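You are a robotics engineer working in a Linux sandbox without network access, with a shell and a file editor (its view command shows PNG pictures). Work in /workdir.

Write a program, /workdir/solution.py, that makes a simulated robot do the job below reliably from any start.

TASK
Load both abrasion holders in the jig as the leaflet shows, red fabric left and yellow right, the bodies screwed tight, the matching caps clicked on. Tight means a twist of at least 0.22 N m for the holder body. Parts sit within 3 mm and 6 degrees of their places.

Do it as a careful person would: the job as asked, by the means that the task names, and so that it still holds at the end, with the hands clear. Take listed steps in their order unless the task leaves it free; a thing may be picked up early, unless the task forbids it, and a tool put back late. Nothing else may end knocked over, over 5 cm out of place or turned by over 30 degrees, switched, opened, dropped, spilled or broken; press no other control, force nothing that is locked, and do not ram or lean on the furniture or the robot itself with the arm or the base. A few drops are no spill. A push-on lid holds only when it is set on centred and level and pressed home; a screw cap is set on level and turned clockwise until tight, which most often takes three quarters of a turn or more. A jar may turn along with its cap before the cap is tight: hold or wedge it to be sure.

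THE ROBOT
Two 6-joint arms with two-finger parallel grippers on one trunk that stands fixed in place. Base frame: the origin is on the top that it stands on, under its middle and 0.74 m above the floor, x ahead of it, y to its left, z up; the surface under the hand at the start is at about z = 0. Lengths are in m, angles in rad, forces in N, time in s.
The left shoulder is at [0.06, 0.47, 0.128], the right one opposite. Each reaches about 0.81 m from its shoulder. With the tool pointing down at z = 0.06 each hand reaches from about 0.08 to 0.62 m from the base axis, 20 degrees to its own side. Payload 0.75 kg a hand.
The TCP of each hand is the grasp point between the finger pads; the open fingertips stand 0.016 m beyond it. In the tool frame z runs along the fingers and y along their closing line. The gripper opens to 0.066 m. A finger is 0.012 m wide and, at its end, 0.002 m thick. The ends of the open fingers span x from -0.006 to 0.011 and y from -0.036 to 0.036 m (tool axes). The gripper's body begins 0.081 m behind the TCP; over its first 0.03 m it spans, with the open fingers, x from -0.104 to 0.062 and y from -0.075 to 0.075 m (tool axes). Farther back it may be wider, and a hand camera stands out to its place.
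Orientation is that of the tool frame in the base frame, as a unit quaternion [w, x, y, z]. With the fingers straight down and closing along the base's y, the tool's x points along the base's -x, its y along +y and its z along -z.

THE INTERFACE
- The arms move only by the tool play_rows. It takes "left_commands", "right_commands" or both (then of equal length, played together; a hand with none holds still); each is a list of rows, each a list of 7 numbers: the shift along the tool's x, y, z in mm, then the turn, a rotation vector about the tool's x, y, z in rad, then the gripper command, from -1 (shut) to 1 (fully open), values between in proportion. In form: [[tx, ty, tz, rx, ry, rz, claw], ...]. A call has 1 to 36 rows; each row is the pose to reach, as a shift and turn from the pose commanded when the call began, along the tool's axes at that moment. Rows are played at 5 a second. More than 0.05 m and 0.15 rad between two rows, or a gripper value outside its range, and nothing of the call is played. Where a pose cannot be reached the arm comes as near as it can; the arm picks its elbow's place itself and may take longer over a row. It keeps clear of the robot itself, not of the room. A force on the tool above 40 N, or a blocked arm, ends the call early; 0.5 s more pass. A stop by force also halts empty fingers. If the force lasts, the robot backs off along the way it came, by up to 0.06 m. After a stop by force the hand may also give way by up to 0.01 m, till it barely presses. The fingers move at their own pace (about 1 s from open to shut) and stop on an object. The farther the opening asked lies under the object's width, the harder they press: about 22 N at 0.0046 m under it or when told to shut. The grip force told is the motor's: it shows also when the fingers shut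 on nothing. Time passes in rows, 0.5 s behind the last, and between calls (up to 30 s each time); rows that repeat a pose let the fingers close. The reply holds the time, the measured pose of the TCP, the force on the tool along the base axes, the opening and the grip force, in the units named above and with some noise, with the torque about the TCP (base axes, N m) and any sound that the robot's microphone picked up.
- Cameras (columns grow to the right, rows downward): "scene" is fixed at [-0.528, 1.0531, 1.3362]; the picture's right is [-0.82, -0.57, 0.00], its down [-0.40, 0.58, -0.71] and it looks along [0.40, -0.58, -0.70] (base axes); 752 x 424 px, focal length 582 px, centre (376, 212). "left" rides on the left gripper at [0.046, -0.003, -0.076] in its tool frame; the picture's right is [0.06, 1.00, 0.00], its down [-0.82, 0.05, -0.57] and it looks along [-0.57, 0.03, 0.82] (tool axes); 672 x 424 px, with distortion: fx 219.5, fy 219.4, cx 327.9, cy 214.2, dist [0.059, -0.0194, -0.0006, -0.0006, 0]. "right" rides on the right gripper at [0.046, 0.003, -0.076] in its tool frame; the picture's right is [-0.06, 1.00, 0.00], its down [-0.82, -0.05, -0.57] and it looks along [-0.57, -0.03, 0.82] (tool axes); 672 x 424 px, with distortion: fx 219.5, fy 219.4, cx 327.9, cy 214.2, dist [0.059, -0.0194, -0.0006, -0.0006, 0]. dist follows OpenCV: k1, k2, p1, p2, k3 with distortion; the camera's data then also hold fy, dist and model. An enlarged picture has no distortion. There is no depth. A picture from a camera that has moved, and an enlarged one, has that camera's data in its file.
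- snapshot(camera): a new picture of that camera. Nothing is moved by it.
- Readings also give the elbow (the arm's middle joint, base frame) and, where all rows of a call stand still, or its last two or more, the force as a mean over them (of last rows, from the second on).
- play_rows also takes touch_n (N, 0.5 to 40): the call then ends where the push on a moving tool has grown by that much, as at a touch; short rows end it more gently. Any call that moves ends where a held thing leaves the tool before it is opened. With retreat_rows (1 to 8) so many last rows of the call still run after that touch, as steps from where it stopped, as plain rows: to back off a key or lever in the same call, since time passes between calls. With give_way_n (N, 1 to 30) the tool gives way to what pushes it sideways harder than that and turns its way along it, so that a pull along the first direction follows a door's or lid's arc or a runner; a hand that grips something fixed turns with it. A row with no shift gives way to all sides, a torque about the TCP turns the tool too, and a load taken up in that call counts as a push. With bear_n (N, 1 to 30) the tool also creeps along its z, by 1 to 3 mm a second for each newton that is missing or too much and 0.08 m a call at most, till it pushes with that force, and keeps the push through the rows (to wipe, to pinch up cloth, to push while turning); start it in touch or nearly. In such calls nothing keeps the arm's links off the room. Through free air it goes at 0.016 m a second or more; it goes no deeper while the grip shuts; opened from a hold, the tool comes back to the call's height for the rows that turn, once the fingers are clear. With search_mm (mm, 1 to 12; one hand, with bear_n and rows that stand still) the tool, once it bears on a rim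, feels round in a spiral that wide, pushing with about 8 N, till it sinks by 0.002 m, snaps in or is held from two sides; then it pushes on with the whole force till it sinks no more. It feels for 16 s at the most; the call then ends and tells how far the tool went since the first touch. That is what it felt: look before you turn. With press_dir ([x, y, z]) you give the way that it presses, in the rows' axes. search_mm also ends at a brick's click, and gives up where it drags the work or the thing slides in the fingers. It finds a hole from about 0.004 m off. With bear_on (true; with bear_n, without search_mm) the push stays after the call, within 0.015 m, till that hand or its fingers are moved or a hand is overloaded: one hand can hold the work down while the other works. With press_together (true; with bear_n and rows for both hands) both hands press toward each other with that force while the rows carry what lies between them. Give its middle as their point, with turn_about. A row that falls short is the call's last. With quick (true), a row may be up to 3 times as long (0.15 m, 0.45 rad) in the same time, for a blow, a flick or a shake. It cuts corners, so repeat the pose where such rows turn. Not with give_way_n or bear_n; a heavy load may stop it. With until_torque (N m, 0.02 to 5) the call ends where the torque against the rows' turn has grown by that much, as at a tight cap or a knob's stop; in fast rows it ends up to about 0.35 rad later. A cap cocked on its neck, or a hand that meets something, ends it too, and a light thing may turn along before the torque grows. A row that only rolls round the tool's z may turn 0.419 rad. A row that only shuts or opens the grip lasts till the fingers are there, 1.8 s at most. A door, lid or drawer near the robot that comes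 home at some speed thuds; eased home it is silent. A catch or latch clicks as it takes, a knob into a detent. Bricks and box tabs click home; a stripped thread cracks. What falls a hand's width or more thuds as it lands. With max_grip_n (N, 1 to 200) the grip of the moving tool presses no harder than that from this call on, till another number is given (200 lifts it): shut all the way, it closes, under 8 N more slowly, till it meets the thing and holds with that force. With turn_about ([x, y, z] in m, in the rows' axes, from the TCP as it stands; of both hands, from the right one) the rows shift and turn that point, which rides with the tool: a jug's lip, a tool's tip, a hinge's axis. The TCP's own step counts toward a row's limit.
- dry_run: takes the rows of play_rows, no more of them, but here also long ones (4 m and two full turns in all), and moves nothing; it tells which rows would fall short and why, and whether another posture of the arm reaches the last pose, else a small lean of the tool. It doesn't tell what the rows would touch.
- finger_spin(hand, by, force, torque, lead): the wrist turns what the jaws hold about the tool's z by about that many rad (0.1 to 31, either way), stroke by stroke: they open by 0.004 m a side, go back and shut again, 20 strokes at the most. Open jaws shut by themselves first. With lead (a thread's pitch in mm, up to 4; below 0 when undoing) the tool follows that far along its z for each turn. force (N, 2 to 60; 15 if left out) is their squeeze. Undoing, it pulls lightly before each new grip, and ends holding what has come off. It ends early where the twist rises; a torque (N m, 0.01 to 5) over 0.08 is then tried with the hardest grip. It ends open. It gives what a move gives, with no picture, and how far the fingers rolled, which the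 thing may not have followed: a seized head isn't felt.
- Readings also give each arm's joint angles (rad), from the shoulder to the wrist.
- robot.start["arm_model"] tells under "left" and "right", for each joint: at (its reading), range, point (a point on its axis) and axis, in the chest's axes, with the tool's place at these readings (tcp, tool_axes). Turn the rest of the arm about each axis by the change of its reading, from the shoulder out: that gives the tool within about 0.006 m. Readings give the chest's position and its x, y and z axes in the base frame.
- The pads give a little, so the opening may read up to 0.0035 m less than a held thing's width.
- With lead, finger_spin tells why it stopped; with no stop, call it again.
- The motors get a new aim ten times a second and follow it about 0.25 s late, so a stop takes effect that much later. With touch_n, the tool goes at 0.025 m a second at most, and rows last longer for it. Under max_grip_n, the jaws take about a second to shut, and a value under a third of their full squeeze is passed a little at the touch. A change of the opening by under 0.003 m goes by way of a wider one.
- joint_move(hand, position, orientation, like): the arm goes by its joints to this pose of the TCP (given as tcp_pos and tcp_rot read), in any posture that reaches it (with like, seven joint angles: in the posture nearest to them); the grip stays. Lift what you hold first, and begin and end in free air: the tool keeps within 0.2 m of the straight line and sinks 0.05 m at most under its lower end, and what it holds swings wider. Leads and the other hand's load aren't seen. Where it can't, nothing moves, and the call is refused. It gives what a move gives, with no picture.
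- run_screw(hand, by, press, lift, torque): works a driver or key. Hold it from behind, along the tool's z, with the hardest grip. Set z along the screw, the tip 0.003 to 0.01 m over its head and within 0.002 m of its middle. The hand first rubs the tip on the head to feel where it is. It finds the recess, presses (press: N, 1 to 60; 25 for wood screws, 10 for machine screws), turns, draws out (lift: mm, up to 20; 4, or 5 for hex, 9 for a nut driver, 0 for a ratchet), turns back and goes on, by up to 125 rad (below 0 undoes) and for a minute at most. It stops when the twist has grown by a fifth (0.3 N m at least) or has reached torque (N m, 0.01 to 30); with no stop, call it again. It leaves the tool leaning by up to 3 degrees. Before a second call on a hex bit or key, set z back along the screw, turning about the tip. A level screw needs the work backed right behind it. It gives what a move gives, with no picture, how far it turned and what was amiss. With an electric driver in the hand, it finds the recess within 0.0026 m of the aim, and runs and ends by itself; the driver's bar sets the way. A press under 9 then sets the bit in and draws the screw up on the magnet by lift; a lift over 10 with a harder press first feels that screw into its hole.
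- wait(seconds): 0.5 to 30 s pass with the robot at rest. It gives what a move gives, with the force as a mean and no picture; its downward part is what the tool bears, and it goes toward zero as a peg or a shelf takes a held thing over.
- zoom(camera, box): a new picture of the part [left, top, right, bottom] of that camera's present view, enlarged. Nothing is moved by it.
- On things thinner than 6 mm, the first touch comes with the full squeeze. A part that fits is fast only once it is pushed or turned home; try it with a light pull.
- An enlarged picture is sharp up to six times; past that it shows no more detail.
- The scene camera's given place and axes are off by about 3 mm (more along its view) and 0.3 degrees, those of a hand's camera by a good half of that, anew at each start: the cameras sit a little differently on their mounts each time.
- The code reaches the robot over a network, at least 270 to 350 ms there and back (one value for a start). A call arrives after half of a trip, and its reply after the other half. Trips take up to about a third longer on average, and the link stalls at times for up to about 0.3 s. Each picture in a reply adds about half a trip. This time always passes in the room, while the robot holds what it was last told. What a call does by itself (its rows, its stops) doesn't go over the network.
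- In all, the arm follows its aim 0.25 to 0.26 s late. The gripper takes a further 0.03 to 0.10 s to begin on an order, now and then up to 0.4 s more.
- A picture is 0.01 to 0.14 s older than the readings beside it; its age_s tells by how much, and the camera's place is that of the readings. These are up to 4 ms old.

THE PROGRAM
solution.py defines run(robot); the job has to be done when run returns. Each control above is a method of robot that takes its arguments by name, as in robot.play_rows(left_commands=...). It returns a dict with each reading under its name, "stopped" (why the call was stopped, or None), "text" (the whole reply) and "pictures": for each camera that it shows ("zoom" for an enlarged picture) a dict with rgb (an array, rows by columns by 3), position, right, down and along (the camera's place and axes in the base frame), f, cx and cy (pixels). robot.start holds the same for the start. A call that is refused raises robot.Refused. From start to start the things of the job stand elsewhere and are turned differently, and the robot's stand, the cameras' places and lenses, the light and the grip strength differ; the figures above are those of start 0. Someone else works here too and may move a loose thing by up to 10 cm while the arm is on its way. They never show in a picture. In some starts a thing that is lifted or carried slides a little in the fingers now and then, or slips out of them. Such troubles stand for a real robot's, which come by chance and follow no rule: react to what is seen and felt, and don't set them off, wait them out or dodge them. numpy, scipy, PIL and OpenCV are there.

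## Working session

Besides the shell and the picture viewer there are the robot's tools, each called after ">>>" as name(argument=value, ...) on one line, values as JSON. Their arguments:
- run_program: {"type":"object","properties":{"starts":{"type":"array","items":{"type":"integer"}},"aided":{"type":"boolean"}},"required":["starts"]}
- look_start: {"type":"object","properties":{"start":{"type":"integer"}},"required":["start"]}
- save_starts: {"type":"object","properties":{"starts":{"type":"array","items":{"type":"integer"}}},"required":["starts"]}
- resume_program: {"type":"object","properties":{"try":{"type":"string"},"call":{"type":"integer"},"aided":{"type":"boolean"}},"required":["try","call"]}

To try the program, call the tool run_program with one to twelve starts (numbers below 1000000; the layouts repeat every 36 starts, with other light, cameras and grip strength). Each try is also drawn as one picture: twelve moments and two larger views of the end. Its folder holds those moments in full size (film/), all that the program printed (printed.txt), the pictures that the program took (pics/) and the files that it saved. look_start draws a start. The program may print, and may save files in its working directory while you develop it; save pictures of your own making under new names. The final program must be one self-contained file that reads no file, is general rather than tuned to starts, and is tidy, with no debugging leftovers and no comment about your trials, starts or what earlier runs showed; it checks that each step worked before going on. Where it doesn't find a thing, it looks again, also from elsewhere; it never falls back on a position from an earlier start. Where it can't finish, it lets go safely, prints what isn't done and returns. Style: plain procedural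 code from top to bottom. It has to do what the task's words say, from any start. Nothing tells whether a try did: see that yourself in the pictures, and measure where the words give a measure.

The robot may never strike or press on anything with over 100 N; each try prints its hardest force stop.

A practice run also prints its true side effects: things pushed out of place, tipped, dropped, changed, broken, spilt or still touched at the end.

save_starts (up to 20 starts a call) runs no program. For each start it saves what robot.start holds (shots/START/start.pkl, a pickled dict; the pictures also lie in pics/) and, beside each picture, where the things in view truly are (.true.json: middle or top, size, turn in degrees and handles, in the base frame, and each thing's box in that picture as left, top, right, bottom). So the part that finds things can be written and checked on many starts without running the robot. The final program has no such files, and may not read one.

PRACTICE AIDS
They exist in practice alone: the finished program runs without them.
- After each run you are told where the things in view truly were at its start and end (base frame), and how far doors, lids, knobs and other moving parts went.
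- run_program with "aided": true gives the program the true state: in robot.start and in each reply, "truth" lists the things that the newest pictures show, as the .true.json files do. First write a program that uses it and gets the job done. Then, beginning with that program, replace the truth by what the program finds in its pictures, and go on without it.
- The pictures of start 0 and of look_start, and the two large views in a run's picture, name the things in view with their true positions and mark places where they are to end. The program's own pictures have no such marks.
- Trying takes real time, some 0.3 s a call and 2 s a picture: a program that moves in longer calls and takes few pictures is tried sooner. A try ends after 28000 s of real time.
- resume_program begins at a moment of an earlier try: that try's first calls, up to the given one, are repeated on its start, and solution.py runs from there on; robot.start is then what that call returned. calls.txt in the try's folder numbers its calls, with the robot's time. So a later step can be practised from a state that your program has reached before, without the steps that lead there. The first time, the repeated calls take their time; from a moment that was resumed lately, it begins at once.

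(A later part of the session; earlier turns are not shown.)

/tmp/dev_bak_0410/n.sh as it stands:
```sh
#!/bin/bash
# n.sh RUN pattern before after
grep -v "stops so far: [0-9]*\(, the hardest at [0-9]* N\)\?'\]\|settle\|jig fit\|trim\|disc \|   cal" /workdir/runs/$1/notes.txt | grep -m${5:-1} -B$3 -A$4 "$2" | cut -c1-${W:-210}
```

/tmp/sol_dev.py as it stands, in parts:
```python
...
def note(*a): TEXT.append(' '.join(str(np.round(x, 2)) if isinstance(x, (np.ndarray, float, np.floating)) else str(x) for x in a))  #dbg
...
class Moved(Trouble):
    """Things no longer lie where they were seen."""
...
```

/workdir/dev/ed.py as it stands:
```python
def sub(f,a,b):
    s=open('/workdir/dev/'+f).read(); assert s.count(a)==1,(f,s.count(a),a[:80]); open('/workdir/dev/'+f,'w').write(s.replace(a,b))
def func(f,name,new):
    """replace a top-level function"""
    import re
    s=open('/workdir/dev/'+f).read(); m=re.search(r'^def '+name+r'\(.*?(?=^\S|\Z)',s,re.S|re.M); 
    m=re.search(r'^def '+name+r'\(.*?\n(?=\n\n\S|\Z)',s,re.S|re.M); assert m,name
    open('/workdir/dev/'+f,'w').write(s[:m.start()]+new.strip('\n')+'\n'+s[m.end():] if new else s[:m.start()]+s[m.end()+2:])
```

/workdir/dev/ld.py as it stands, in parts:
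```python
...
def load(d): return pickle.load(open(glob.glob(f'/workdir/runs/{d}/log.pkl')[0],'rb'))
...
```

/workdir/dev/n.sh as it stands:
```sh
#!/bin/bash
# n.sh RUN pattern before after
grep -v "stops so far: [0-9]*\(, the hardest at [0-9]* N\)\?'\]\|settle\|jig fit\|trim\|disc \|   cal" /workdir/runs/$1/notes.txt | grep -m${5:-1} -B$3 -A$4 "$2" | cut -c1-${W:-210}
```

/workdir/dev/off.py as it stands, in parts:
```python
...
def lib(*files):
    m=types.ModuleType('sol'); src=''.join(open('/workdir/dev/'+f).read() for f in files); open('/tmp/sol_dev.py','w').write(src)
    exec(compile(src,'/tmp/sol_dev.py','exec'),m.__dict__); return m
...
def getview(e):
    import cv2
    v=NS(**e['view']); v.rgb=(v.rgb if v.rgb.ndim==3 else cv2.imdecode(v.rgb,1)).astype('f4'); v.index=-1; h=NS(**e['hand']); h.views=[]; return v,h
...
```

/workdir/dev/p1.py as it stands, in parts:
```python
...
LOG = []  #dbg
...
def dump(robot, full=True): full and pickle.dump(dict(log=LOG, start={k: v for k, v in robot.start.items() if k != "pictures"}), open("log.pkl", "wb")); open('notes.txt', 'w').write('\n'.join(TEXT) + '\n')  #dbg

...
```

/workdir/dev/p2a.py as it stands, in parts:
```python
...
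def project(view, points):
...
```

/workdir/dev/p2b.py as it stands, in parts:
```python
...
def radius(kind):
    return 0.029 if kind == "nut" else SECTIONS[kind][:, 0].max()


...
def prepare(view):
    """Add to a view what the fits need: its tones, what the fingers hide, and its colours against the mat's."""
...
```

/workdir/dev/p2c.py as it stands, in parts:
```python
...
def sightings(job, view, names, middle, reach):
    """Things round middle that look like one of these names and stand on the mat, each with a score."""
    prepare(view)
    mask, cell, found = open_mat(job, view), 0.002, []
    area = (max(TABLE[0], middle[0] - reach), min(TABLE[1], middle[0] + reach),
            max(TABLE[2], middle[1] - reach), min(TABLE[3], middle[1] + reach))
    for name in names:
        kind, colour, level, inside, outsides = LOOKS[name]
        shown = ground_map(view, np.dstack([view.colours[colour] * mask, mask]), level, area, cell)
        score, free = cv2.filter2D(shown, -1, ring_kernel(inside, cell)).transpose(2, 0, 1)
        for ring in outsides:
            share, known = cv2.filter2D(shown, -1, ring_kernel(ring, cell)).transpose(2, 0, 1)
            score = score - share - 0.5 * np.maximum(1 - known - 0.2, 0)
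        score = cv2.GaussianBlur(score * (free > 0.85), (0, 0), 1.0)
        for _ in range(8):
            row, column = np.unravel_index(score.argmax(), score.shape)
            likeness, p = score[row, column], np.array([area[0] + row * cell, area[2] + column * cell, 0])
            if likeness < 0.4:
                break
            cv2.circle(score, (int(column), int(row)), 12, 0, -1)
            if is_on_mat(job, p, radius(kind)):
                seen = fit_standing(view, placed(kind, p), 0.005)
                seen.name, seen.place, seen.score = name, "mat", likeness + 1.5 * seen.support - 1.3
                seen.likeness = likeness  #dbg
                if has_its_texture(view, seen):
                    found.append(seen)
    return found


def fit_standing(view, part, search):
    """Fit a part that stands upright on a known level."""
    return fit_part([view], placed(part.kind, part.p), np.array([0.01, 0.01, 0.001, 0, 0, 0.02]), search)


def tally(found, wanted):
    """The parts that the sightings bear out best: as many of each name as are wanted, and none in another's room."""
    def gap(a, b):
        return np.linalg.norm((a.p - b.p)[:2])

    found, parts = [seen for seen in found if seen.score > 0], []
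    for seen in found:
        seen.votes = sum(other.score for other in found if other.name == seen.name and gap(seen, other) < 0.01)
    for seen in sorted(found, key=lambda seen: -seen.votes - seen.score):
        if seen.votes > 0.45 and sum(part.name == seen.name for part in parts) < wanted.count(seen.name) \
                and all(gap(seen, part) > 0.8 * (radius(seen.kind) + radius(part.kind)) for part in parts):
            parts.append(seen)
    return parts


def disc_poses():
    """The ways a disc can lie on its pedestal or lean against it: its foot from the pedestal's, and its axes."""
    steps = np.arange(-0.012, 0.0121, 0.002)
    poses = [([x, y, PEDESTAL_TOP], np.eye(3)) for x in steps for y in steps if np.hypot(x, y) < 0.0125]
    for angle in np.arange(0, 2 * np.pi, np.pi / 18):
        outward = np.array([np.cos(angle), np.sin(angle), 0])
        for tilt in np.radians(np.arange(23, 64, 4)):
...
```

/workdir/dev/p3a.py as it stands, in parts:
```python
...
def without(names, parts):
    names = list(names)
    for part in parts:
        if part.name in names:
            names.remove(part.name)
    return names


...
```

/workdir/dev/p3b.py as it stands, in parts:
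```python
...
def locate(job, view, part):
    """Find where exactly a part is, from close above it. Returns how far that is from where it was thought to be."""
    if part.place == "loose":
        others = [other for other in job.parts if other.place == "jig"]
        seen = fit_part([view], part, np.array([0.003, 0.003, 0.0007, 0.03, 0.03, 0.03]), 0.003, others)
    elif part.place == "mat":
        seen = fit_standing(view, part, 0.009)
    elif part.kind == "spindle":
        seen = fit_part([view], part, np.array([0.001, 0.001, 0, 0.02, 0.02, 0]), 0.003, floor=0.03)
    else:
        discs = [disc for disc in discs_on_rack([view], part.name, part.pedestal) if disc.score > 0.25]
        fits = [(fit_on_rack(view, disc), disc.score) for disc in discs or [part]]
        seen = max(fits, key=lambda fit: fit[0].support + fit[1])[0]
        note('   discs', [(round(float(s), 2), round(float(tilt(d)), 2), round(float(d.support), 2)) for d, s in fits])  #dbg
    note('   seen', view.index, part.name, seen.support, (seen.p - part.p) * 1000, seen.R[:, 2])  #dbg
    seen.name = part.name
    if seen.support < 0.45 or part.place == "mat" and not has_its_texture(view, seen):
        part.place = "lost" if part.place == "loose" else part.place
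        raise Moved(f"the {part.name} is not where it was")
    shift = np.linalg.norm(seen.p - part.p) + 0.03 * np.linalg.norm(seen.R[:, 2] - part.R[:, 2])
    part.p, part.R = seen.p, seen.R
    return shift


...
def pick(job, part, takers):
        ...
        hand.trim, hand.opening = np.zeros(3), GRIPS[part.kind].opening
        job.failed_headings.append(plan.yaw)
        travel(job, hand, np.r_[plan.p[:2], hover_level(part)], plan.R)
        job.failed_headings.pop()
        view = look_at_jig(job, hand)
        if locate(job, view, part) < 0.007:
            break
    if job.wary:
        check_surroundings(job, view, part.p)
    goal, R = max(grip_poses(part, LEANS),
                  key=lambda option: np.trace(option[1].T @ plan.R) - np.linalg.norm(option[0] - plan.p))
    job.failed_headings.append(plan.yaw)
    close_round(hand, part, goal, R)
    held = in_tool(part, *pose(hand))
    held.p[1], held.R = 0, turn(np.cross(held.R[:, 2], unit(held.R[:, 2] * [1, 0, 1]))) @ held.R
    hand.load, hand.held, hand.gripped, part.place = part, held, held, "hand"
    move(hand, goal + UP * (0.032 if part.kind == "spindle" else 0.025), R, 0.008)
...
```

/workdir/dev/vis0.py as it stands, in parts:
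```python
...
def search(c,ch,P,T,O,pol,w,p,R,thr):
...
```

>>> run_program(starts=[88,89,90,91,108,109,110,111], aided=true)

```text
start 88: the program ran to its end; ended at 1286 s after 592 calls; force stops 0; side effects: none; picture: runs/028_start88/film.png
truly, at the start (base frame, m): ring nut middle [0.34, 0.385, 0.007], turned 64.0 degrees; red fabric disc middle [0.362, -0.039, 0.02], turned 94.0 degrees; foam disc middle [0.36, 0.219, 0.021], turned 91.0 degrees; steel insert middle [0.294, 0.225, 0.009], turned -165.0 degrees; spindle middle [0.362, 0.086, 0.051], turned 90.0 degrees; loading weight middle [0.14, 0.197, 0.012], turned -95.0 degrees; ring nut middle [0.148, 0.035, 0.007], turned -108.0 degrees; yellow fabric disc middle [0.361, 0.156, 0.02], turned 88.0 degrees; foam disc middle [0.362, -0.105, 0.021], turned 90.0 degrees; steel insert middle [0.108, -0.209, 0.009], turned 94.0 degrees; spindle middle [0.362, 0.034, 0.051], turned 90.0 degrees; loading weight middle [0.32, -0.194, 0.012], turned -104.0 degrees; holder body middle [0.233, 0.374, 0.021], turned -176.0 degrees; red marker cap middle [0.285, -0.083, 0.008], turned 159.0 degrees; holder body middle [0.305, -0.32, 0.021], turned 8.0 degrees; yellow marker cap middle [0.078, 0.335, 0.008], turned 144.0 degrees
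truly, at the end (base frame, m): ring nut middle [0.262, 0.11, 0.015], turned 28.0 degrees; loading weight middle [0.263, 0.11, 0.104], turned -65.0 degrees; ring nut middle [0.262, 0.01, 0.015], turned -92.0 degrees; spindle middle [0.262, 0.01, 0.084], turned -162.0 degrees; loading weight middle [0.262, 0.01, 0.104], turned -103.0 degrees; holder body middle [0.262, 0.11, 0.037], turned 145.0 degrees; red marker cap middle [0.262, 0.11, 0.128], turned -1.0 degrees; holder body middle [0.262, 0.01, 0.037], turned 11.0 degrees; yellow marker cap middle [0.262, 0.01, 0.128], turned -76.0 degrees; leaflet middle [0.552, 0.129, 0.133], turned -88.0 degrees
t 1285.9 cpu 79 MB 436 [8, 8] []

start 89: the program ran to its end; ended at 1242 s after 551 calls; force stops 0; side effects: none; picture: runs/028_start89/film.png
truly, at the start (base frame, m): ring nut middle [0.272, 0.125, 0.007], turned 9.0 degrees; red fabric disc middle [0.365, -0.122, 0.018], turned 94.0 degrees; foam disc middle [0.362, 0.125, 0.021], turned 90.0 degrees; steel insert middle [0.474, 0.295, 0.009], turned -96.0 degrees; spindle middle [0.362, -0.014, 0.051], turned 90.0 degrees; loading weight middle [0.173, 0.176, 0.012], turned -155.0 degrees; ring nut middle [0.063, -0.214, 0.007], turned 49.0 degrees; yellow fabric disc middle [0.359, 0.063, 0.02], turned 88.0 degrees; foam disc middle [0.366, -0.206, 0.021], turned 88.0 degrees; steel insert middle [0.431, -0.064, 0.009], turned 7.0 degrees; spindle middle [0.362, -0.066, 0.051], turned 90.0 degrees; loading weight middle [0.395, -0.299, 0.012], turned 151.0 degrees; holder body middle [0.199, 0.427, 0.021], turned -25.0 degrees; red marker cap middle [0.221, -0.283, 0.008], turned -33.0 degrees; holder body middle [0.202,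 -0.47, 0.021], turned 160.0 degrees; yellow marker cap middle [0.158, 0.081, 0.008], turned -168.0 degrees
truly, at the end (base frame, m): ring nut middle [0.262, 0.01, 0.015], turned -32.0 degrees; spindle middle [0.262, 0.01, 0.084], turned -20.0 degrees; loading weight middle [0.263, 0.01, 0.104], turned -135.0 degrees; ring nut middle [0.262, -0.09, 0.015], turned 28.0 degrees; spindle middle [0.262, -0.09, 0.084], turned 88.0 degrees; loading weight middle [0.263, -0.09, 0.104], turned 170.0 degrees; holder body middle [0.262, 0.01, 0.037], turned -72.0 degrees; red marker cap middle [0.263, 0.01, 0.128], turned -132.0 degrees; holder body middle [0.262, -0.09, 0.037], turned -167.0 degrees; yellow marker cap middle [0.262, -0.09, 0.128], turned 162.0 degrees; sieve cover middle [0.202, 0.745, 0.014], turned -90.0 degrees
t 1242.2 cpu 81 MB 435 [8, 8] []

start 90: the program ran to its end; ended at 1326 s after 604 calls; force stops 0; side effects: none; picture: runs/028_start90/film.png
truly, at the start (base frame, m): ring nut middle [0.021, 0.145, 0.007], turned -47.0 degrees; red fabric disc middle [0.362, -0.135, 0.02], turned 90.0 degrees; foam disc middle [0.363, 0.117, 0.021], turned 89.0 degrees; steel insert middle [0.376, 0.198, 0.009], turned 22.0 degrees; spindle middle [0.362, -0.014, 0.051], turned 90.0 degrees; loading weight middle [0.267, 0.404, 0.012], turned 65.0 degrees; ring nut middle [0.192, -0.343, 0.007], turned -66.0 degrees; yellow fabric disc middle [0.362, 0.055, 0.02], turned 90.0 degrees; foam disc middle [0.36, -0.207, 0.021], turned 89.0 degrees; steel insert middle [0.277, -0.259, 0.009], turned 161.0 degrees; spindle middle [0.362, -0.066, 0.051], turned 90.0 degrees; loading weight middle [0.146, -0.106, 0.012], turned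 115.0 degrees; holder body middle [0.279, 0.239, 0.021], turned -52.0 degrees; red marker cap middle [0.412, -0.165, 0.008], turned -133.0 degrees; holder body middle [0.015, -0.322, 0.021], turned -78.0 degrees; yellow marker cap middle [0.344, 0.303, 0.008], turned 59.0 degrees
truly, at the end (base frame, m): ring nut middle [0.262, 0.01, 0.015], turned -32.0 degrees; loading weight middle [0.262, 0.01, 0.104], turned 35.0 degrees; ring nut middle [0.262, -0.09, 0.015], turned -92.0 degrees; spindle middle [0.262, -0.09, 0.084], turned 88.0 degrees; loading weight middle [0.262, -0.09, 0.104], turned 95.0 degrees; holder body middle [0.262, 0.01, 0.037], turned -71.0 degrees; red marker cap middle [0.262, 0.01, 0.128], turned 21.0 degrees; holder body middle [0.262, -0.09, 0.037], turned -164.0 degrees; yellow marker cap middle [0.262, -0.09, 0.128], turned -120.0 degrees; sieve cover middle [0.202, 0.745, 0.014], turned -90.0 degrees; leaflet middle [0.543, -0.132, 0.133], turned -88.0 degrees
t 1326.3 cpu 73 MB 385 [8, 8] []

start 91: the program ran to its end; ended at 1314 s after 605 calls; force stops 0; side effects: none; picture: runs/028_start91/film.png
truly, at the start (base frame, m): ring nut middle [0.3, 0.297, 0.007], turned 55.0 degrees; red fabric disc middle [0.364, -0.032, 0.02], turned 85.0 degrees; foam disc middle [0.36, 0.217, 0.021], turned 87.0 degrees; steel insert middle [0.044, 0.331, 0.009], turned -124.0 degrees; spindle middle [0.362, 0.086, 0.051], turned 90.0 degrees; loading weight middle [0.515, 0.342, 0.012], turned -36.0 degrees; ring nut middle [0.152, -0.12, 0.007], turned -105.0 degrees; yellow fabric disc middle [0.362, 0.155, 0.02], turned 90.0 degrees; foam disc middle [0.36, -0.109, 0.021], turned 84.0 degrees; steel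 insert middle [0.156, 0.09, 0.009], turned 95.0 degrees; spindle middle [0.362, 0.034, 0.051], turned 90.0 degrees; loading weight middle [0.476, -0.273, 0.012], turned 45.0 degrees; holder body middle [0.182, 0.285, 0.021], turned -110.0 degrees; red marker cap middle [0.305, -0.357, 0.008], turned -70.0 degrees; holder body middle [0.235, -0.121, 0.021], turned 80.0 degrees; yellow marker cap middle [0.419, 0.077, 0.008], turned -67.0 degrees
truly, at the end (base frame, m): ring nut middle [0.262, 0.11, 0.015], turned 28.0 degrees; loading weight middle [0.262, 0.11, 0.104], turned 164.0 degrees; ring nut middle [0.262, 0.01, 0.015], turned -92.0 degrees; spindle middle [0.262, 0.01, 0.084], turned -160.0 degrees; loading weight middle [0.262, 0.009, 0.104], turned 95.0 degrees; holder body middle [0.262, 0.11, 0.037], turned -117.0 degrees; red marker cap middle [0.262, 0.11, 0.128], turned 39.0 degrees; holder body middle [0.262, 0.01, 0.037], turned 52.0 degrees; yellow marker cap middle [0.262, 0.01, 0.128], turned 104.0 degrees
t 1313.6 cpu 85 MB 378 [8, 8] []

start 108: the program ran to its end; ended at 1844 s after 782 calls; force stops 0; side effects: none; picture: runs/028_start108/film.png
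truly, at the start (base frame, m): ring nut middle [0.264, 0.15, 0.007], turned 140.0 degrees; red fabric disc middle [0.364, -0.125, 0.02], turned 87.0 degrees; foam disc middle [0.362, 0.125, 0.021], turned 90.0 degrees; steel insert middle [0.097, 0.006, 0.009], turned -170.0 degrees; spindle middle [0.362, -0.014, 0.051], turned 90.0 degrees; loading weight middle [0.34, 0.306, 0.012], turned -37.0 degrees; ring nut middle [0.467, -0.395, 0.007], turned -158.0 degrees; yellow fabric disc middle [0.362, 0.055, 0.02], turned 90.0 degrees; foam disc middle [0.362, -0.205, 0.021], turned 90.0 degrees; steel insert middle [0.153, -0.184, 0.009], turned 133.0 degrees; spindle middle [0.362, -0.066, 0.051], turned 90.0 degrees; loading weight middle [0.267, -0.407, 0.012], turned 76.0 degrees; holder body middle [0.07, 0.253, 0.021], turned 145.0 degrees; red marker cap middle [0.181, 0.006, 0.008], turned -2.0 degrees; holder body middle [0.029, -0.258, 0.021], turned -29.0 degrees; yellow marker cap middle [0.151, 0.18, 0.008], turned -9.0 degrees
truly, at the end (base frame, m): ring nut middle [0.262, 0.01, 0.015], turned 88.0 degrees; spindle middle [0.262, 0.01, 0.084], turned -20.0 degrees; loading weight middle [0.262, 0.01, 0.104], turned -58.0 degrees; ring nut middle [0.262, -0.09, 0.015], turned -150.0 degrees; spindle middle [0.262, -0.09, 0.084], turned 86.0 degrees; loading weight middle [0.262, -0.09, 0.104], turned 106.0 degrees; holder body middle [0.262, 0.01, 0.037], turned -163.0 degrees; red marker cap middle [0.262, 0.01, 0.128], turned -38.0 degrees; holder body middle [0.262, -0.09, 0.037], turned -96.0 degrees; yellow marker cap middle [0.262, -0.09, 0.128], turned -69.0 degrees; sieve cover middle [0.202, 0.745, 0.014], turned -90.0 degrees; leaflet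 middle [0.553, 0.091, 0.133], turned -91.0 degrees
t 1843.6 cpu 117 MB 436 [8, 8] ['the right arm was stopped (stopped in row 10 (r', 'the body is not where it was', 'the yellow cap is not where it was', 'the yellow cap is not where it was', 'the yellow cap is not where it was', 'the yellow cap is not where it was', 'the yellow cap is not where it was']

start 109: the program ran to its end; ended at 1251 s after 582 calls; force stops 0; side effects: none; picture: runs/028_start109/film.png
truly, at the start (base frame, m): ring nut middle [0.309, 0.294, 0.007], turned 82.0 degrees; red fabric disc middle [0.364, -0.018, 0.016], turned 92.0 degrees; foam disc middle [0.362, 0.225, 0.021], turned 90.0 degrees; steel insert middle [0.305, 0.445, 0.009], turned -112.0 degrees; spindle middle [0.362, 0.086, 0.051], turned 90.0 degrees; loading weight middle [0.065, 0.246, 0.012], turned -34.0 degrees; ring nut middle [0.31, -0.111, 0.007], turned -103.0 degrees; yellow fabric disc middle [0.362, 0.152, 0.02], turned 90.0 degrees; foam disc middle [0.361, -0.084, 0.015], turned 81.0 degrees; steel insert middle [0.139, -0.302, 0.009], turned -108.0 degrees; spindle middle [0.362, 0.034, 0.051], turned 90.0 degrees; loading weight middle [0.2, -0.217, 0.012], turned 87.0 degrees; holder body middle [0.501, 0.28, 0.021], turned 180.0 degrees; red marker cap middle [0.313, -0.023, 0.008], turned 6.0 degrees; holder body middle [0.136, 0.025, 0.021], turned 63.0 degrees; yellow marker cap middle [0.204, 0.275, 0.008], turned -129.0 degrees
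truly, at the end (base frame, m): ring nut middle [0.262, 0.11, 0.015], turned 28.0 degrees; loading weight middle [0.263, 0.11, 0.104], turned 6.0 degrees; ring nut middle [0.262, 0.01, 0.015], turned -32.0 degrees; spindle middle [0.262, 0.01, 0.084], turned -161.0 degrees; loading weight middle [0.262, 0.01, 0.104], turned 78.0 degrees; holder body middle [0.262, 0.11, 0.037], turned 12.0 degrees; red marker cap middle [0.263, 0.11, 0.128], turned -14.0 degrees; holder body middle [0.262, 0.01, 0.037], turned 175.0 degrees; yellow marker cap middle [0.262, 0.01, 0.128], turned -29.0 degrees
t 1251.0 cpu 79 MB 375 [8, 8] []

start 110: the program ran to its end; ended at 1450 s after 655 calls; force stops 0; side effects: none; picture: runs/028_start110/film.png
truly, at the start (base frame, m): ring nut middle [0.351, 0.218, 0.007], turned 81.0 degrees; red fabric disc middle [0.361, -0.188, 0.02], turned 87.0 degrees; foam disc middle [0.362, 0.075, 0.021], turned 90.0 degrees; steel insert middle [0.147, 0.013, 0.009], turned -174.0 degrees; spindle middle [0.362, -0.064, 0.051], turned 90.0 degrees; loading weight middle [0.301, 0.33, 0.012], turned -18.0 degrees; ring nut middle [0.244, -0.564, 0.007], turned -153.0 degrees; yellow fabric disc middle [0.363, 0.015, 0.02], turned 89.0 degrees; foam disc middle [0.362, -0.255, 0.021], turned 90.0 degrees; steel insert middle [0.272, -0.43, 0.009], turned 101.0 degrees; spindle middle [0.362, -0.116, 0.051], turned 90.0 degrees; loading weight middle [0.492, -0.366, 0.012], turned -118.0 degrees; holder body middle [0.206, 0.187, 0.021], turned 140.0 degrees; red marker cap middle [0.226, -0.232, 0.008], turned -154.0 degrees; holder body middle [0.366, -0.535, 0.021], turned -164.0 degrees; yellow marker cap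 middle [0.106, 0.128, 0.008], turned 86.0 degrees
truly, at the end (base frame, m): ring nut middle [0.262, -0.04, 0.015], turned 28.0 degrees; spindle middle [0.262, -0.04, 0.084], turned -13.0 degrees; loading weight middle [0.262, -0.041, 0.104], turned 163.0 degrees; ring nut middle [0.262, -0.14, 0.015], turned -32.0 degrees; spindle middle [0.262, -0.14, 0.084], turned 87.0 degrees; loading weight middle [0.262, -0.14, 0.104], turned -57.0 degrees; holder body middle [0.262, -0.04, 0.037], turned 131.0 degrees; red marker cap middle [0.262, -0.04, 0.128], turned -104.0 degrees; holder body middle [0.262, -0.14, 0.037], turned -123.0 degrees; yellow marker cap middle [0.262, -0.14, 0.128], turned 36.0 degrees; sieve cover middle [0.202, 0.695, 0.014], turned -90.0 degrees; receiver pan middle [0.242, 0.835, 0.016], turned -90.0 degrees
t 1449.5 cpu 95 MB 435 [8, 8] []

start 111: the program ran to its end; ended at 1320 s after 584 calls; force stops 0; side effects: none; picture: runs/028_start111/film.png
truly, at the start (base frame, m): ring nut middle [0.189, 0.137, 0.007], turned -108.0 degrees; red fabric disc middle [0.364, -0.112, 0.014], turned 91.0 degrees; foam disc middle [0.362, 0.125, 0.021], turned 90.0 degrees; steel insert middle [0.306, 0.3, 0.009], turned 20.0 degrees; spindle middle [0.362, -0.014, 0.051], turned 90.0 degrees; loading weight middle [0.148, -0.063, 0.012], turned -12.0 degrees; ring nut middle [0.05, -0.114, 0.007], turned 60.0 degrees; yellow fabric disc middle [0.362, 0.055, 0.02], turned 90.0 degrees; foam disc middle [0.363, -0.206, 0.021], turned 90.0 degrees; steel insert middle [0.299, -0.266, 0.009], turned -154.0 degrees; spindle middle [0.362, -0.066, 0.051], turned 90.0 degrees; loading weight middle [0.414, -0.325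, 0.012], turned 107.0 degrees; holder body middle [0.11, 0.239, 0.021], turned -146.0 degrees; red marker cap middle [0.141, -0.322, 0.008], turned -161.0 degrees; holder body middle [0.29, -0.468, 0.021], turned 160.0 degrees; yellow marker cap middle [0.272, 0.242, 0.008], turned 141.0 degrees
truly, at the end (base frame, m): ring nut middle [0.262, 0.01, 0.015], turned -91.0 degrees; loading weight middle [0.263, 0.01, 0.104], turned -143.0 degrees; ring nut middle [0.262, -0.09, 0.015], turned 148.0 degrees; spindle middle [0.262, -0.09, 0.084], turned 88.0 degrees; loading weight middle [0.263, -0.09, 0.104], turned 137.0 degrees; holder body middle [0.262, 0.01, 0.037], turned -133.0 degrees; red marker cap middle [0.262, 0.01, 0.128], turned 89.0 degrees; holder body middle [0.262, -0.09, 0.037], turned -168.0 degrees; yellow marker cap middle [0.262, -0.09, 0.128], turned -78.0 degrees; sieve cover middle [0.202, 0.745, 0.014], turned -90.0 degrees
t 1319.6 cpu 87 MB 382 [8, 8] []
```

```bash
cd /workdir/dev; W=230 ./n.sh 028_start108 "trouble the right arm was stopped" 6 14; echo ......; W=230 ./n.sh 028_start108 "checkpoint.*yellow cap" 1 60
```

```text
pick right insert [ 150.44 -189.79   -1.55] yaw 1.22 -0.0 room 35.95 t 519.5
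   seen 241 insert 0.76 [ 0.04 -0.17  0.13] [0. 0. 1.]
   lower [ 0.67 -1.25 -0.04]
   gripped insert 10.8 30.4 [ 0.66 -1.44 -0.33]
set in right insert -1 yaw 0.87 0.0 t 538.7
   reply 248 541.5 ['stopped in row 10 (right hand): the held thing left the tool; the commanded pose is now the measured one']
!! trouble the right arm was stopped (stopped in row 10 (right hand): the held thing left the tool; the commanded pose is now the measured one)
   anchor 546.1 [-1.21  3.98 -3.05 -0.38  1.89  1.61] [ 3.13 -0.75 15.42 -0.94 -4.55 -0.96] []
   spot [251, 253, 255] insert [ 160.59 -172.86    8.43] [-0.01 -0.    1.  ] score 0.71 0.72 [0.69 0.69 0.75] 0.87 1
   spot [251, 253, 255] insert [ 161.98 -174.81    2.98] [ 0.13 -0.31 -0.94] score 0.64 0.65 [0.75 0.8  0.81] 0.88 0
   spot [251, 253, 255] insert [ 164.5  -171.44    5.07] [ 0.16  0.22 -0.96] score 0.63 0.57 [0.55 0.68 0.8 ] 0.84 4
   spot [259, 262, 265] insert [ 161.24 -172.57    9.41] [0. 0. 1.] score 0.63 0.63 [0.58 0.62 0.71] 0.97 0
   spot [259, 262, 265] insert [ 161.46 -172.96   11.37] [ 0.07 -0.14  0.99] score 0.44 0.39 [0.46 0.49 0.53] 0.91 2
   spot [259, 262, 265] insert [ 160.79 -173.23   11.22] [-0.1  -0.18  0.98] score 0.38 0.37 [0.4  0.44 0.46] 0.92 1
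found insert mat [ 161.21 -172.59    9.2 ] [0. 0. 1.] [([0.165, -0.166, 0.009], 0)]
pick right insert [ 161.21 -172.59    0.  ] yaw 1.22 -0.0 room 26.66 t 590.6
   seen 268 insert 0.77 [ 0.24  0.19 -0.6 ] [0. 0. 1.]
   lower [0.14 1.06 0.55]
   gripped insert 11.1 29.9 [1.12 0.57 0.35]
set in right insert -1 yaw 0.87 -0.0 t 621.0
   held 278 insert 0.75 0.76 [ 1.27  0.37 -0.93] 0.0
......
   inspect 618 red cap 0.81 [ 0.13 -0.09  0.   -0.    0.   -0.  ]
== checkpoint 624 yellow cap t 1478.5
pick left yellow cap [148.83 155.73  -0.17] yaw -1.22 -0.0 room 30.83 t 1478.5
   seen 621 yellow cap 0.15 [-6.9   1.22 -0.02] [-0. -0.  1.]
!! trouble the yellow cap is not where it was
survey 16 [('yellow cap', 148, 154, 1.4)]
pick left yellow cap [148.36 154.74  -0.22] yaw -1.22 -0.0 room 30.78 t 1530.2
   seen 644 yellow cap 0.15 [-7.08  2.64 -0.11] [0. 0. 1.]
!! trouble the yellow cap is not where it was
survey 16 [('yellow cap', 149, 154, 1.3)]
pick left yellow cap [149.21 154.93  -0.25] yaw -1.22 -0.0 room 30.75 t 1583.3
   seen 667 yellow cap 0.13 [-8.98  2.12 -0.03] [0. 0. 1.]
!! trouble the yellow cap is not where it was
survey 16 [('yellow cap', 148, 155, 1.3)]
pick left yellow cap [148.49 155.97  -0.17] yaw -1.22 -0.0 room 30.83 t 1636.3
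   seen 690 yellow cap 0.13 [-4.09  0.95 -0.05] [0. 0. 1.]
!! trouble the yellow cap is not where it was
survey 16 [('yellow cap', 148, 155, 1.4)]
pick left yellow cap [148.21 155.48  -0.21] yaw -1.22 -0.0 room 30.79 t 1689.1
   seen 713 yellow cap 0.13 [-5.63  1.85 -0.03] [0. 0. 1.]
!! trouble the yellow cap is not where it was
survey 16 [('yellow cap', 148, 173, 2.3)]
pick left yellow cap [148.49 173.86  -0.2 ] yaw -1.22 -0.0 room 30.8 t 1741.4
   seen 736 yellow cap 0.84 [-0.91 -0.6   1.62] [ 0. -0.  1.]
   lower [-0.18 -1.48 -0.16]
   gripped yellow cap 16.6 29.7 [-0.28 -1.28 -0.45]
set down left yellow cap [142.5 -25.    0. ] yaw -1.57 room 16.0 t 1763.4
   held 746 cap 0.84 0.84 [ 0.42 -0.27  0.05] 0.0
   down [-0.53  0.04  1.4 ]
pick right yellow cap [141.94 -24.94   0.  ] yaw 1.57 -0.0 room 16.56 t 1784.1
   seen 754 yellow cap 0.84 [ 0.53 -0.89  1.86] [-0.  0.  1.]
   lower [-0.65 -0.03 -0.02]
   gripped yellow cap 16.7 30.3 [-0.75 -0.84 -1.12]
set in right yellow cap -1 yaw 0.87 0.0 t 1811.7
   held 765 cap 0.86 0.86 [1.24 0.41 0.48] 0.01
   held 770 cap 0.86 0.86 [1.24 0.42 0.48] 0.01
   lined up 1 [ 0.34 -0.2  -0.3 ]
   pressed [ 0.19 -0.62 -2.94] [0.3 2.1 3.6] 
   reply 773 1833.4 ['heard: snap']
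   pressed [0.83 0.07 0.34] [-0.6  0.6 11.4] heard: snap
   truth [('yellow marker cap', [3.0, -43.0], [0.12, 0.136], 0)]
   inspect 775 yellow cap 0.79 [-0.24 -0.09  0.   -0.    0.    0.  ]
```

```bash
cd /workdir/dev; cat off.py | head -60; grep -n "^survey" ../runs/028_start108/notes.txt | cut -c1-600 | head -3; python show.py 028_start108 621 full
```

```text
"""offline helpers"""
import os; os.environ['OMP_NUM_THREADS']='1'; os.environ['OPENBLAS_NUM_THREADS']='1'
import sys,glob,json
from ld import *
import types
def lib(*files):
    m=types.ModuleType('sol'); src=''.join(open('/workdir/dev/'+f).read() for f in files); open('/tmp/sol_dev.py','w').write(src)
    exec(compile(src,'/tmp/sol_dev.py','exec'),m.__dict__); return m
from types import SimpleNamespace as NS
def getview(e):
    import cv2
    v=NS(**e['view']); v.rgb=(v.rgb if v.rgb.ndim==3 else cv2.imdecode(v.rgb,1)).astype('f4'); v.index=-1; h=NS(**e['hand']); h.views=[]; return v,h
def truth(s):
    T={}
    for f in glob.glob(f'/workdir/shots/{s}/pics/*.true.json'):
        for t in json.load(open(f))['things']: T[(t['name'],tuple(t['centre']))]=t
    return list(T.values())
def overlay(S,v,parts,k=2,size=330,gamma=.6,others=()):
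    import cv2
    im=(255*(v.rgb/255)**gamma).astype('u1'); im=cv2.resize(im,None,fx=k,fy=k,interpolation=cv2.INTER_CUBIC)
    for part,col in zip(parts,[(255,0,0),(0,255,255),(255,0,255),(0,0,255)]*5):
        P,_=S.part_edges(part,v.p,others); U=S.project(v,part.p+P@part.R.T)*k
        for q in U: cv2.circle(im,(int(q[0]),int(q[1])),1,col,-1)
    x,y=(S.project(v,parts[0].p+parts[0].R[:,2]*S.height(parts[0].kind)/2)*k).astype(int)
    if size is None: return im
    x=int(np.clip(x,size,im.shape[1]-size)); y=int(np.clip(y,size,max(size,im.shape[0]-size)))
    return im[y-size:y+size,x-size:x+size]
30:survey 16 [('red cap', 179, 0, 3.9), ('nut', 260, 144, 3.4), ('yellow cap', 148, 172, 3.1), ('insert', 94, 0, 2.9), ('insert', 150, -189, 2.5), ('weight', 264, -413, 2.2), ('weight', 335, 298, 1.9), ('nut', 463, -402, 1.4), ('body', 67, 245, 1.0), ('body', 25, -265, 0.9)]
329:survey 16 [('red cap', 177, -1, 3.9), ('weight', 335, 298, 1.9), ('weight', 264, -413, 1.4), ('yellow cap', 148, 155, 1.3), ('body', 25, -265, 0.9), ('body', 22, 326, 0.6)]
616:survey 16 [('yellow cap', 148, 154, 1.4)]
```

View /tmp/m.png

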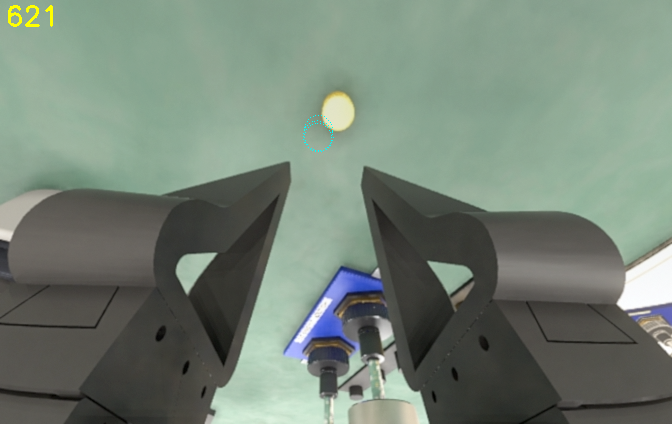

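```bash
cd /workdir/dev; cat > /tmp/t.py <<'E'
from off import *
import pickle,numpy as np
S=lib('p1.py','dbg.py','p2a.py','p2b.py','p2c.py','p2d.py','p3a.py','p3b.py')
L=pickle.load(open('../runs/028_start108/log.pkl','rb'))['log']
job=pickle.load(open('../runs/028_start108/ck624.pkl','rb'))
for i in range(621,645):
    e=L[i]
    if e['kind']!='pic': continue
    v,h=getview(e)
    f=S.sightings(job,v,{'yellow cap'},v.p,0.06+1.05*v.p[2])
    px=S.project(v,np.array([.148,.173,.01]))
    print(i,e['h'],(v.p*1000).round(),px.round(),[((s.p*1000).round(),round(float(s.score),2),round(float(s.likeness),2),round(float(s.support),2)) for s in f])
E
PYTHONPATH=. python /tmp/t.py
```

```text
Traceback (most recent call last):
  File "/tmp/t.py", line 3, in <module>
    S=lib('p1.py','dbg.py','p2a.py','p2b.py','p2c.py','p2d.py','p3a.py','p3b.py')
  File "/workdir/dev/off.py", line 8, in lib
    exec(compile(src,'/tmp/sol_dev.py','exec'),m.__dict__); return m
    ~~~~^^^^^^^^^^^^^^^^^^^^^^^^^^^^^^^^^^^^^^^^^^^^^^^^^^
  File "/tmp/sol_dev.py", line 9, in <module>
    import cv2
ModuleNotFoundError: No module named 'cv2'
```

```bash
cd /workdir/dev; echo $PYTHONPATH; PYTHONPATH=.:$PYTHONPATH python /tmp/t.py
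```

```text
621 left [132. 194. 148.] [339. 113.] []
626 left [ 31. 219. 345.] [292. 149.] [(array([148., 173.,   0.]), 0.72, 0.65, 0.91)]
628 left [160. 265. 349.] [264.  92.] [(array([147., 173.,   0.]), 0.58, 0.53, 0.9)]
630 left [249. 278. 347.] [217. -86.] []
632 left [382. 278. 346.] [ 182. -384.] []
635 right [  32. -218.  347.] [601. 131.] [(array([144., 157.,  -0.]), 0.66, 0.89, 0.71)]
637 right [ 157. -264.  348.] [544. 205.] [(array([148., 155.,  -0.]), 0.76, 0.94, 0.74)]
639 right [ 252. -277.  348.] [789. -94.] []
641 right [ 382. -276.  349.] [1056. -469.] []
644 left [131. 196. 146.] [339. 116.] []
```

```bash
cd /workdir/dev; cat > t26.py <<'E'
"""cache the sightings of the first survey of runs"""
from off import *
import pickle,numpy as np,re
S=lib('p1.py','dbg.py','p2a.py','p2b.py','p2c.py','p2d.py','p3a.py','p3b.py')
out={}
for run in sorted(glob.glob('../runs/02[678]_start*')):
    L=pickle.load(open(run+'/log.pkl','rb'))['log']
    ck=min(glob.glob(run+'/ck*.pkl'),key=lambda f:int(f.split('ck')[-1][:-4]))
    job=pickle.load(open(ck,'rb'))
    t_end=float(re.search(r'== checkpoint \d+ nut t ([\d.]+)',open(run+'/notes.txt').read()).group(1))
    hands={h.name:h for h in job.hands}
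    job.parts=[p for p in job.parts if p.place!='mat']
    found=[]; T={}
    for i,e in enumerate(L):
        if e['kind']!='pic': continue
        if e['t']>t_end: break
        for t in e['truth'] or []: T[(t['name'],tuple(t['centre']))]=t
        v,h=getview(e)
        if v.width>0.01: continue
        f=S.sightings(job,v,set(S.LOOKS)-{'foam','red fabric','yellow fabric'},v.p,0.06+1.05*v.p[2])
        for s in f: s.eye=v.p; s.h=e['h']; s.i=i
        found+=f
    out[run.split('/')[-1]]=dict(found=found,truth=list(T.values()),jig=job.jig)
    del L; S.LOG.clear()
    print(run,len(found),flush=True)
pickle.dump(out,open('sight.pkl','wb'))
E
time python t26.py | tail -3
```

```text
../runs/028_start89 55
../runs/028_start90 66
../runs/028_start91 65
real	3m57.560s
user	3m51.188s
sys	0m3.409s
```

```bash
cd /workdir/dev; cat > t27.py <<'E'
from off import *
import pickle,numpy as np
S=lib('p1.py','dbg.py','p2a.py','p2b.py','p2c.py','p2d.py','p3a.py','p3b.py')
D=pickle.load(open('sight.pkl','rb'))
N={'ring nut':'nut','steel insert':'insert','holder body':'body','loading weight':'weight','red marker cap':'red cap','yellow marker cap':'yellow cap'}
wanted=['nut','insert','body','weight']*2+['red cap','yellow cap']
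def tally(found,wanted,rad,pen,thr=0.45):
    gap=lambda a,b: np.linalg.norm((a.p-b.p)[:2])
    found,parts=[s for s in found if s.score>0],[]
    for s in found: s.votes=sum(o.score for o in found if o.name==s.name and gap(s,o)<rad)
    for s in sorted(found,key=lambda s:-s.votes-s.score+pen*np.linalg.norm((s.p-s.eye)[:2])):
        if s.votes>thr and sum(p.name==s.name for p in parts)<wanted.count(s.name) and all(gap(s,p)>0.8*(S.radius(s.kind)+S.radius(p.kind)) for p in parts): parts.append(s)
    return parts
rows=[]
for run,d in D.items():
    T=[(N[t['name']],np.array(t['centre'][:2])) for t in d['truth'] if t['name'] in N]
    sp=[t['centre'] for t in d['truth'] if t['name']=='spindle']
    off=d['jig'][:2]-(np.mean(sp,0)[:2]-[.1,0]); d['T']=[(n,p+off) for n,p in T]
    for s in d['found']:
        if s.score>0:
            e=min([np.linalg.norm(s.p[:2]-p) for n,p in d['T'] if n==s.name],default=1)
            rows.append((np.linalg.norm((s.p-s.eye)[:2]),e,s.score))
rows=np.array(rows)
for a in np.arange(0,.6,.075):
    r=rows[(rows[:,0]>=a)&(rows[:,0]<a+.075)]; g=r[r[:,1]<.035]
    if len(g): print(round(a,2),len(r),'false',len(r)-len(g),'err mm',np.percentile(g[:,1]*1000,[50,90,100]).round(1),'score true',np.percentile(g[:,2],[10,50]).round(2),'false',np.sort(r[r[:,1]>=.035][:,2])[-3:].round(2))
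for rad,pen in((.01,0),(.01,1),(.02,1),(.02,2),(.02,4),(.025,3)):
    E=[];miss=0
    for run,d in D.items():
        P=tally(d['found'],wanted,rad,pen); miss+=10-len(P)
        E+=[(min([np.linalg.norm(s.p[:2]-p) for n,p in d['T'] if n==s.name],default=1),run,s.name) for s in P]
    e=np.array([x[0] for x in E]); print(rad,pen,'miss',miss,np.percentile(e*1000,[50,90,99]).round(1),[(int(a*1000),b[3:],c) for a,b,c in sorted(E)[-5:]])
E
python t27.py
```

```text
0.0 151 false 66 err mm [1.2 3.1 6.4] score true [0.8  0.96] false [0.52 0.54 0.66]
0.08 291 false 139 err mm [1.1 2.8 4.7] score true [0.71 0.86] false [0.41 0.43 0.67]
0.15 231 false 117 err mm [1.1 2.3 6.4] score true [0.52 0.81] false [0.38 0.42 0.43]
0.22 175 false 82 err mm [1.1 2.5 7.5] score true [0.57 0.82] false [0.36 0.4  0.46]
0.3 134 false 77 err mm [ 1.8  8.9 17.7] score true [0.66 0.82] false [0.38 0.38 0.66]
0.38 118 false 52 err mm [ 2.3 18.7 28.5] score true [0.28 0.6 ] false [0.41 0.48 0.5 ]
0.45 17 false 6 err mm [ 4.7 17.8 19.5] score true [0.54 0.71] false [0.14 0.25 0.32]
0.52 6 false 2 err mm [ 2.2 16.1 21.9] score true [0.57 0.6 ] false [0.05 0.12]
0.01 0 miss 3 [1.2 2.9 5. ] [(4, '_start87', 'body'), (4, '_start85', 'insert'), (5, '_start79', 'nut'), (5, '_start77', 'insert'), (6, '_start85', 'nut')]
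0.01 1 miss 3 [1.1 3.  5. ] [(4, '_start87', 'body'), (4, '_start85', 'insert'), (5, '_start79', 'nut'), (5, '_start77', 'insert'), (6, '_start85', 'nut')]
0.02 1 miss 3 [1.1 3.  5. ] [(4, '_start87', 'body'), (4, '_start85', 'insert'), (5, '_start79', 'nut'), (5, '_start77', 'insert'), (6, '_start85', 'nut')]
0.02 2 miss 3 [1.1 2.9 4.6] [(4, '_start77', 'body'), (4, '_start87', 'body'), (4, '_start85', 'insert'), (5, '_start79', 'nut'), (6, '_start85', 'nut')]
0.02 4 miss 3 [1.1 3.  4.6] [(4, '_start77', 'body'), (4, '_start87', 'body'), (4, '_start85', 'insert'), (5, '_start79', 'nut'), (6, '_start85', 'nut')]
0.025 3 miss 3 [1.1 3.  4.6] [(4, '_start77', 'body'), (4, '_start87', 'body'), (4, '_start85', 'insert'), (5, '_start79', 'nut'), (6, '_start85', 'nut')]
```

```bash
cd /workdir/dev; cat > /tmp/e.py <<'E'
from ed import *
func('p2c.py','tally','''def tally(found, wanted):
    """The parts that the sightings bear out best: as many of each name as are wanted, and none in another's room.

    Each is placed by a good sighting from nearly above it, since far ones may be centimetres off.
    """
    def gap(a, b):
        return np.linalg.norm((a.p - b.p)[:2])

    def alike(seen):
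        return [other for other in found if other.name == seen.name and gap(seen, other) < 0.025]

    found, parts = [seen for seen in found if seen.score > 0], []
    for seen in found:
        seen.votes = sum(other.score for other in alike(seen))
    for seen in sorted(found, key=lambda seen: -seen.votes - seen.score):
        seen = max(alike(seen), key=lambda other: other.score - 1.5 * other.aside)
        if seen.votes > 0.45 and sum(part.name == seen.name for part in parts) < wanted.count(seen.name) \\
                and all(gap(seen, part) > 0.8 * (radius(seen.kind) + radius(part.kind)) for part in parts):
            parts.append(seen)
    return parts
''')
sub('p2c.py',"""                seen.likeness = likeness  #dbg
""","""                seen.aside = np.linalg.norm((seen.p - view.p)[:2])
                seen.likeness = likeness  #dbg
""")
sub('p3b.py',"""        seen = fit_standing(view, part, 0.009)
""","""        seen = fit_standing(view, part, 0.009)
        if seen.support < 0.45:
            seen = max(strays(job, view, [part.name], part.p, 0.06), key=lambda stray: stray.score, default=seen)
""")
func('p3a.py','check_surroundings','''def strays(job, view, names, middle, reach):
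    """Parts of these names that clearly show round middle, where no part is known to be."""
    return [seen for seen in tally(sightings(job, view, set(names), middle, reach), names) if seen.score > 0.6
            and all(np.linalg.norm((seen.p - part.p)[:2]) > 0.008 + 0.5 * radius(part.kind) for part in job.parts)]


def check_surroundings(job, view, middle):
    """Make sure that nothing has been put down near middle since the table was searched."""
    for seen in strays(job, view, [part.name for part in job.parts if part.place == "mat"], middle, 0.12):
        note('   surprise', view.index, seen.name, seen.p * 1000, seen.score)  #dbg
        raise Moved(f"a {seen.name} has been moved")
''')
E
PYTHONPATH=.:$PYTHONPATH python /tmp/e.py; cat >> t27.py <<'E'
E=[];miss=0
for run,d in D.items():
    for s in d['found']: s.aside=np.linalg.norm((s.p-s.eye)[:2])
    P=S.tally(d['found'],wanted); miss+=10-len(P)
    if len(P)<10: print(run,S.without(wanted,P))
    E+=[(min([np.linalg.norm(s.p[:2]-p) for n,p in d['T'] if n==s.name],default=1),run,s.name) for s in P]
e=np.array([x[0] for x in E]); print('new miss',miss,np.percentile(e*1000,[50,90,99]).round(1),[(int(a*1000),b[3:],c) for a,b,c in sorted(E)[-5:]])
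E
python t27.py | tail -4; grep -c surprise ../runs/02[678]*/notes.txt | grep -v ":0"
```

```text
026_start73 ['body']
027_start83 ['red cap']
028_start109 ['body']
new miss 3 [1.1 3.  5. ] [(4, '_start87', 'body'), (4, '_start85', 'insert'), (5, '_start79', 'nut'), (5, '_start77', 'insert'), (6, '_start85', 'nut')]
```

```bash
cd /workdir/dev; cat > /tmp/e.py <<'E'
from ed import *
func('p3a.py','strays','''def strays(job, view, names, middle, reach, without=None):
    """Parts of these names that clearly show round middle, where no part is known to be."""
    return [seen for seen in tally(sightings(job, view, set(names), middle, reach), names) if seen.score > 0.6
            and all(np.linalg.norm((seen.p - part.p)[:2]) > 0.012 + 0.5 * radius(part.kind)
                    for part in job.parts if part is not without)]
''')
sub('p3b.py',"""strays(job, view, [part.name], part.p, 0.06), key=lambda stray: stray.score, default=seen)""","""strays(job, view, [part.name], part.p, 0.06, part), key=lambda stray: stray.score, default=seen)""")
E
PYTHONPATH=.:$PYTHONPATH python /tmp/e.py; cat > /tmp/t.py <<'E'
from off import *
import pickle,numpy as np
S=lib('p1.py','dbg.py','p2a.py','p2b.py','p2c.py','p2d.py','p3a.py','p3b.py')
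L=pickle.load(open('../runs/028_start108/log.pkl','rb'))['log']
job=pickle.load(open('../runs/028_start108/ck624.pkl','rb'))
v,h=getview(L[621]); part=[p for p in job.parts if p.name=='yellow cap'][0]
print(S.locate(job,v,part),part.p, S.TEXT)
E
PYTHONPATH=.:$PYTHONPATH python /tmp/t.py; grep -h "^survey" ../runs/028_start109/notes.txt ../runs/027_start83/notes.txt | cut -c1-400;  W=200 ./n.sh 028_start108 "body is not where" 3 5
```

```text
survey 16 [('red cap', 321, -22, 6.2), ('yellow cap', 213, 275, 3.9), ('nut', 319, -111, 3.6), ('body', 144, 25, 3.2), ('weight', 208, -215, 2.7), ('insert', 147, -301, 2.5), ('insert', 314, 445, 2.1), ('nut', 319, 294, 1.6), ('weight', 74, 248, 1.0), ('body', 508, 280, 1.0)]
survey 16 [('weight', 149, 51, 3.5), ('insert', 277, 196, 3.0), ('body', 204, 159, 2.8), ('weight', 432, -444, 2.5), ('nut', 195, -106, 2.3), ('nut', 212, -454, 2.2), ('insert', 198, -292, 1.9), ('body', 159, -210, 1.8), ('red cap', 507, -281, 1.0), ('yellow cap', 513, 235, 1.0)]
== checkpoint 290 body t 643.9
pick left body [ 67.99 245.84  -1.13] yaw -1.57 -0.0 room 31.87 t 643.9
   seen 291 body 0.02 [0. 0. 0.] [0. 0. 1.]
!! trouble the body is not where it was
survey 16 [('red cap', 177, -1, 3.9), ('weight', 335, 298, 1.9), ('weight', 264, -413, 1.4), ('yellow cap', 148, 155, 1.3), ('body', 25, -265, 0.9), ('body', 22, 326, 0.6)]
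pick left body [ 22.09 326.91   1.43] yaw -1.92 -0.35 room 13.32 t 699.7
   seen 314 body 0.7 [ 0.31  0.73 -1.19] [ 0. -0.  1.]
   lower [0.39 1.32 0.31]
   gripped body 49.5 29.9 [ 0.3   1.42 -0.09]Traceback (most recent call last):
  File "/tmp/t.py", line 7, in <module>
    print(S.locate(job,v,part),part.p, S.TEXT)
          ~~~~~~~~^^^^^^^^^^^^
  File "/tmp/sol_dev.py", line 1739, in locate
    raise Moved(f"the {part.name} is not where it was")
sol.Moved: the yellow cap is not where it was
```

```bash
cd /workdir/dev; cat > /tmp/t.py <<'E'
from off import *
import pickle,numpy as np
S=lib('p1.py','dbg.py','p2a.py','p2b.py','p2c.py','p2d.py','p3a.py','p3b.py')
L=pickle.load(open('../runs/028_start108/log.pkl','rb'))['log']
job=pickle.load(open('../runs/028_start108/ck624.pkl','rb'))
for i in (621,626,736):
    v,h=getview(L[i]); S.prepare(v)
    x,y=S.project(v,np.array([.148,.173,.016])).astype(int)
    print(i,x,y,v.rgb[y,x-16:x+17:4].astype(int).tolist(),v.colours['yellow'][y,x-16:x+17:4].round(2), np.median(v.rgb[20:60,200:400].reshape(-1,3),0))
E
PYTHONPATH=.:$PYTHONPATH python /tmp/t.py
```

```text
621 339 114 [[219, 217, 158], [220, 221, 186], [219, 222, 186], [221, 222, 187], [219, 222, 183], [221, 223, 180], [223, 224, 177], [221, 223, 165], [119, 133, 98]] [0.59 0.   0.   0.   0.   0.   0.   0.5  0.21] [118. 146. 124.]
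626 291 150 [[146, 172, 149], [138, 164, 141], [136, 155, 128], [239, 241, 205], [237, 240, 208], [238, 240, 200], [123, 143, 114], [128, 156, 131], [136, 166, 141]] [0. 0. 0. 0. 0. 0. 0. 0. 0.] [133. 164. 140.]
736 324 151 [[162, 166, 111], [234, 235, 197], [232, 234, 200], [233, 235, 199], [233, 235, 199], [233, 234, 198], [232, 233, 196], [234, 234, 185], [126, 140, 113]] [1. 0. 0. 0. 0. 0. 0. 0. 0.] [120. 150. 128.]
```

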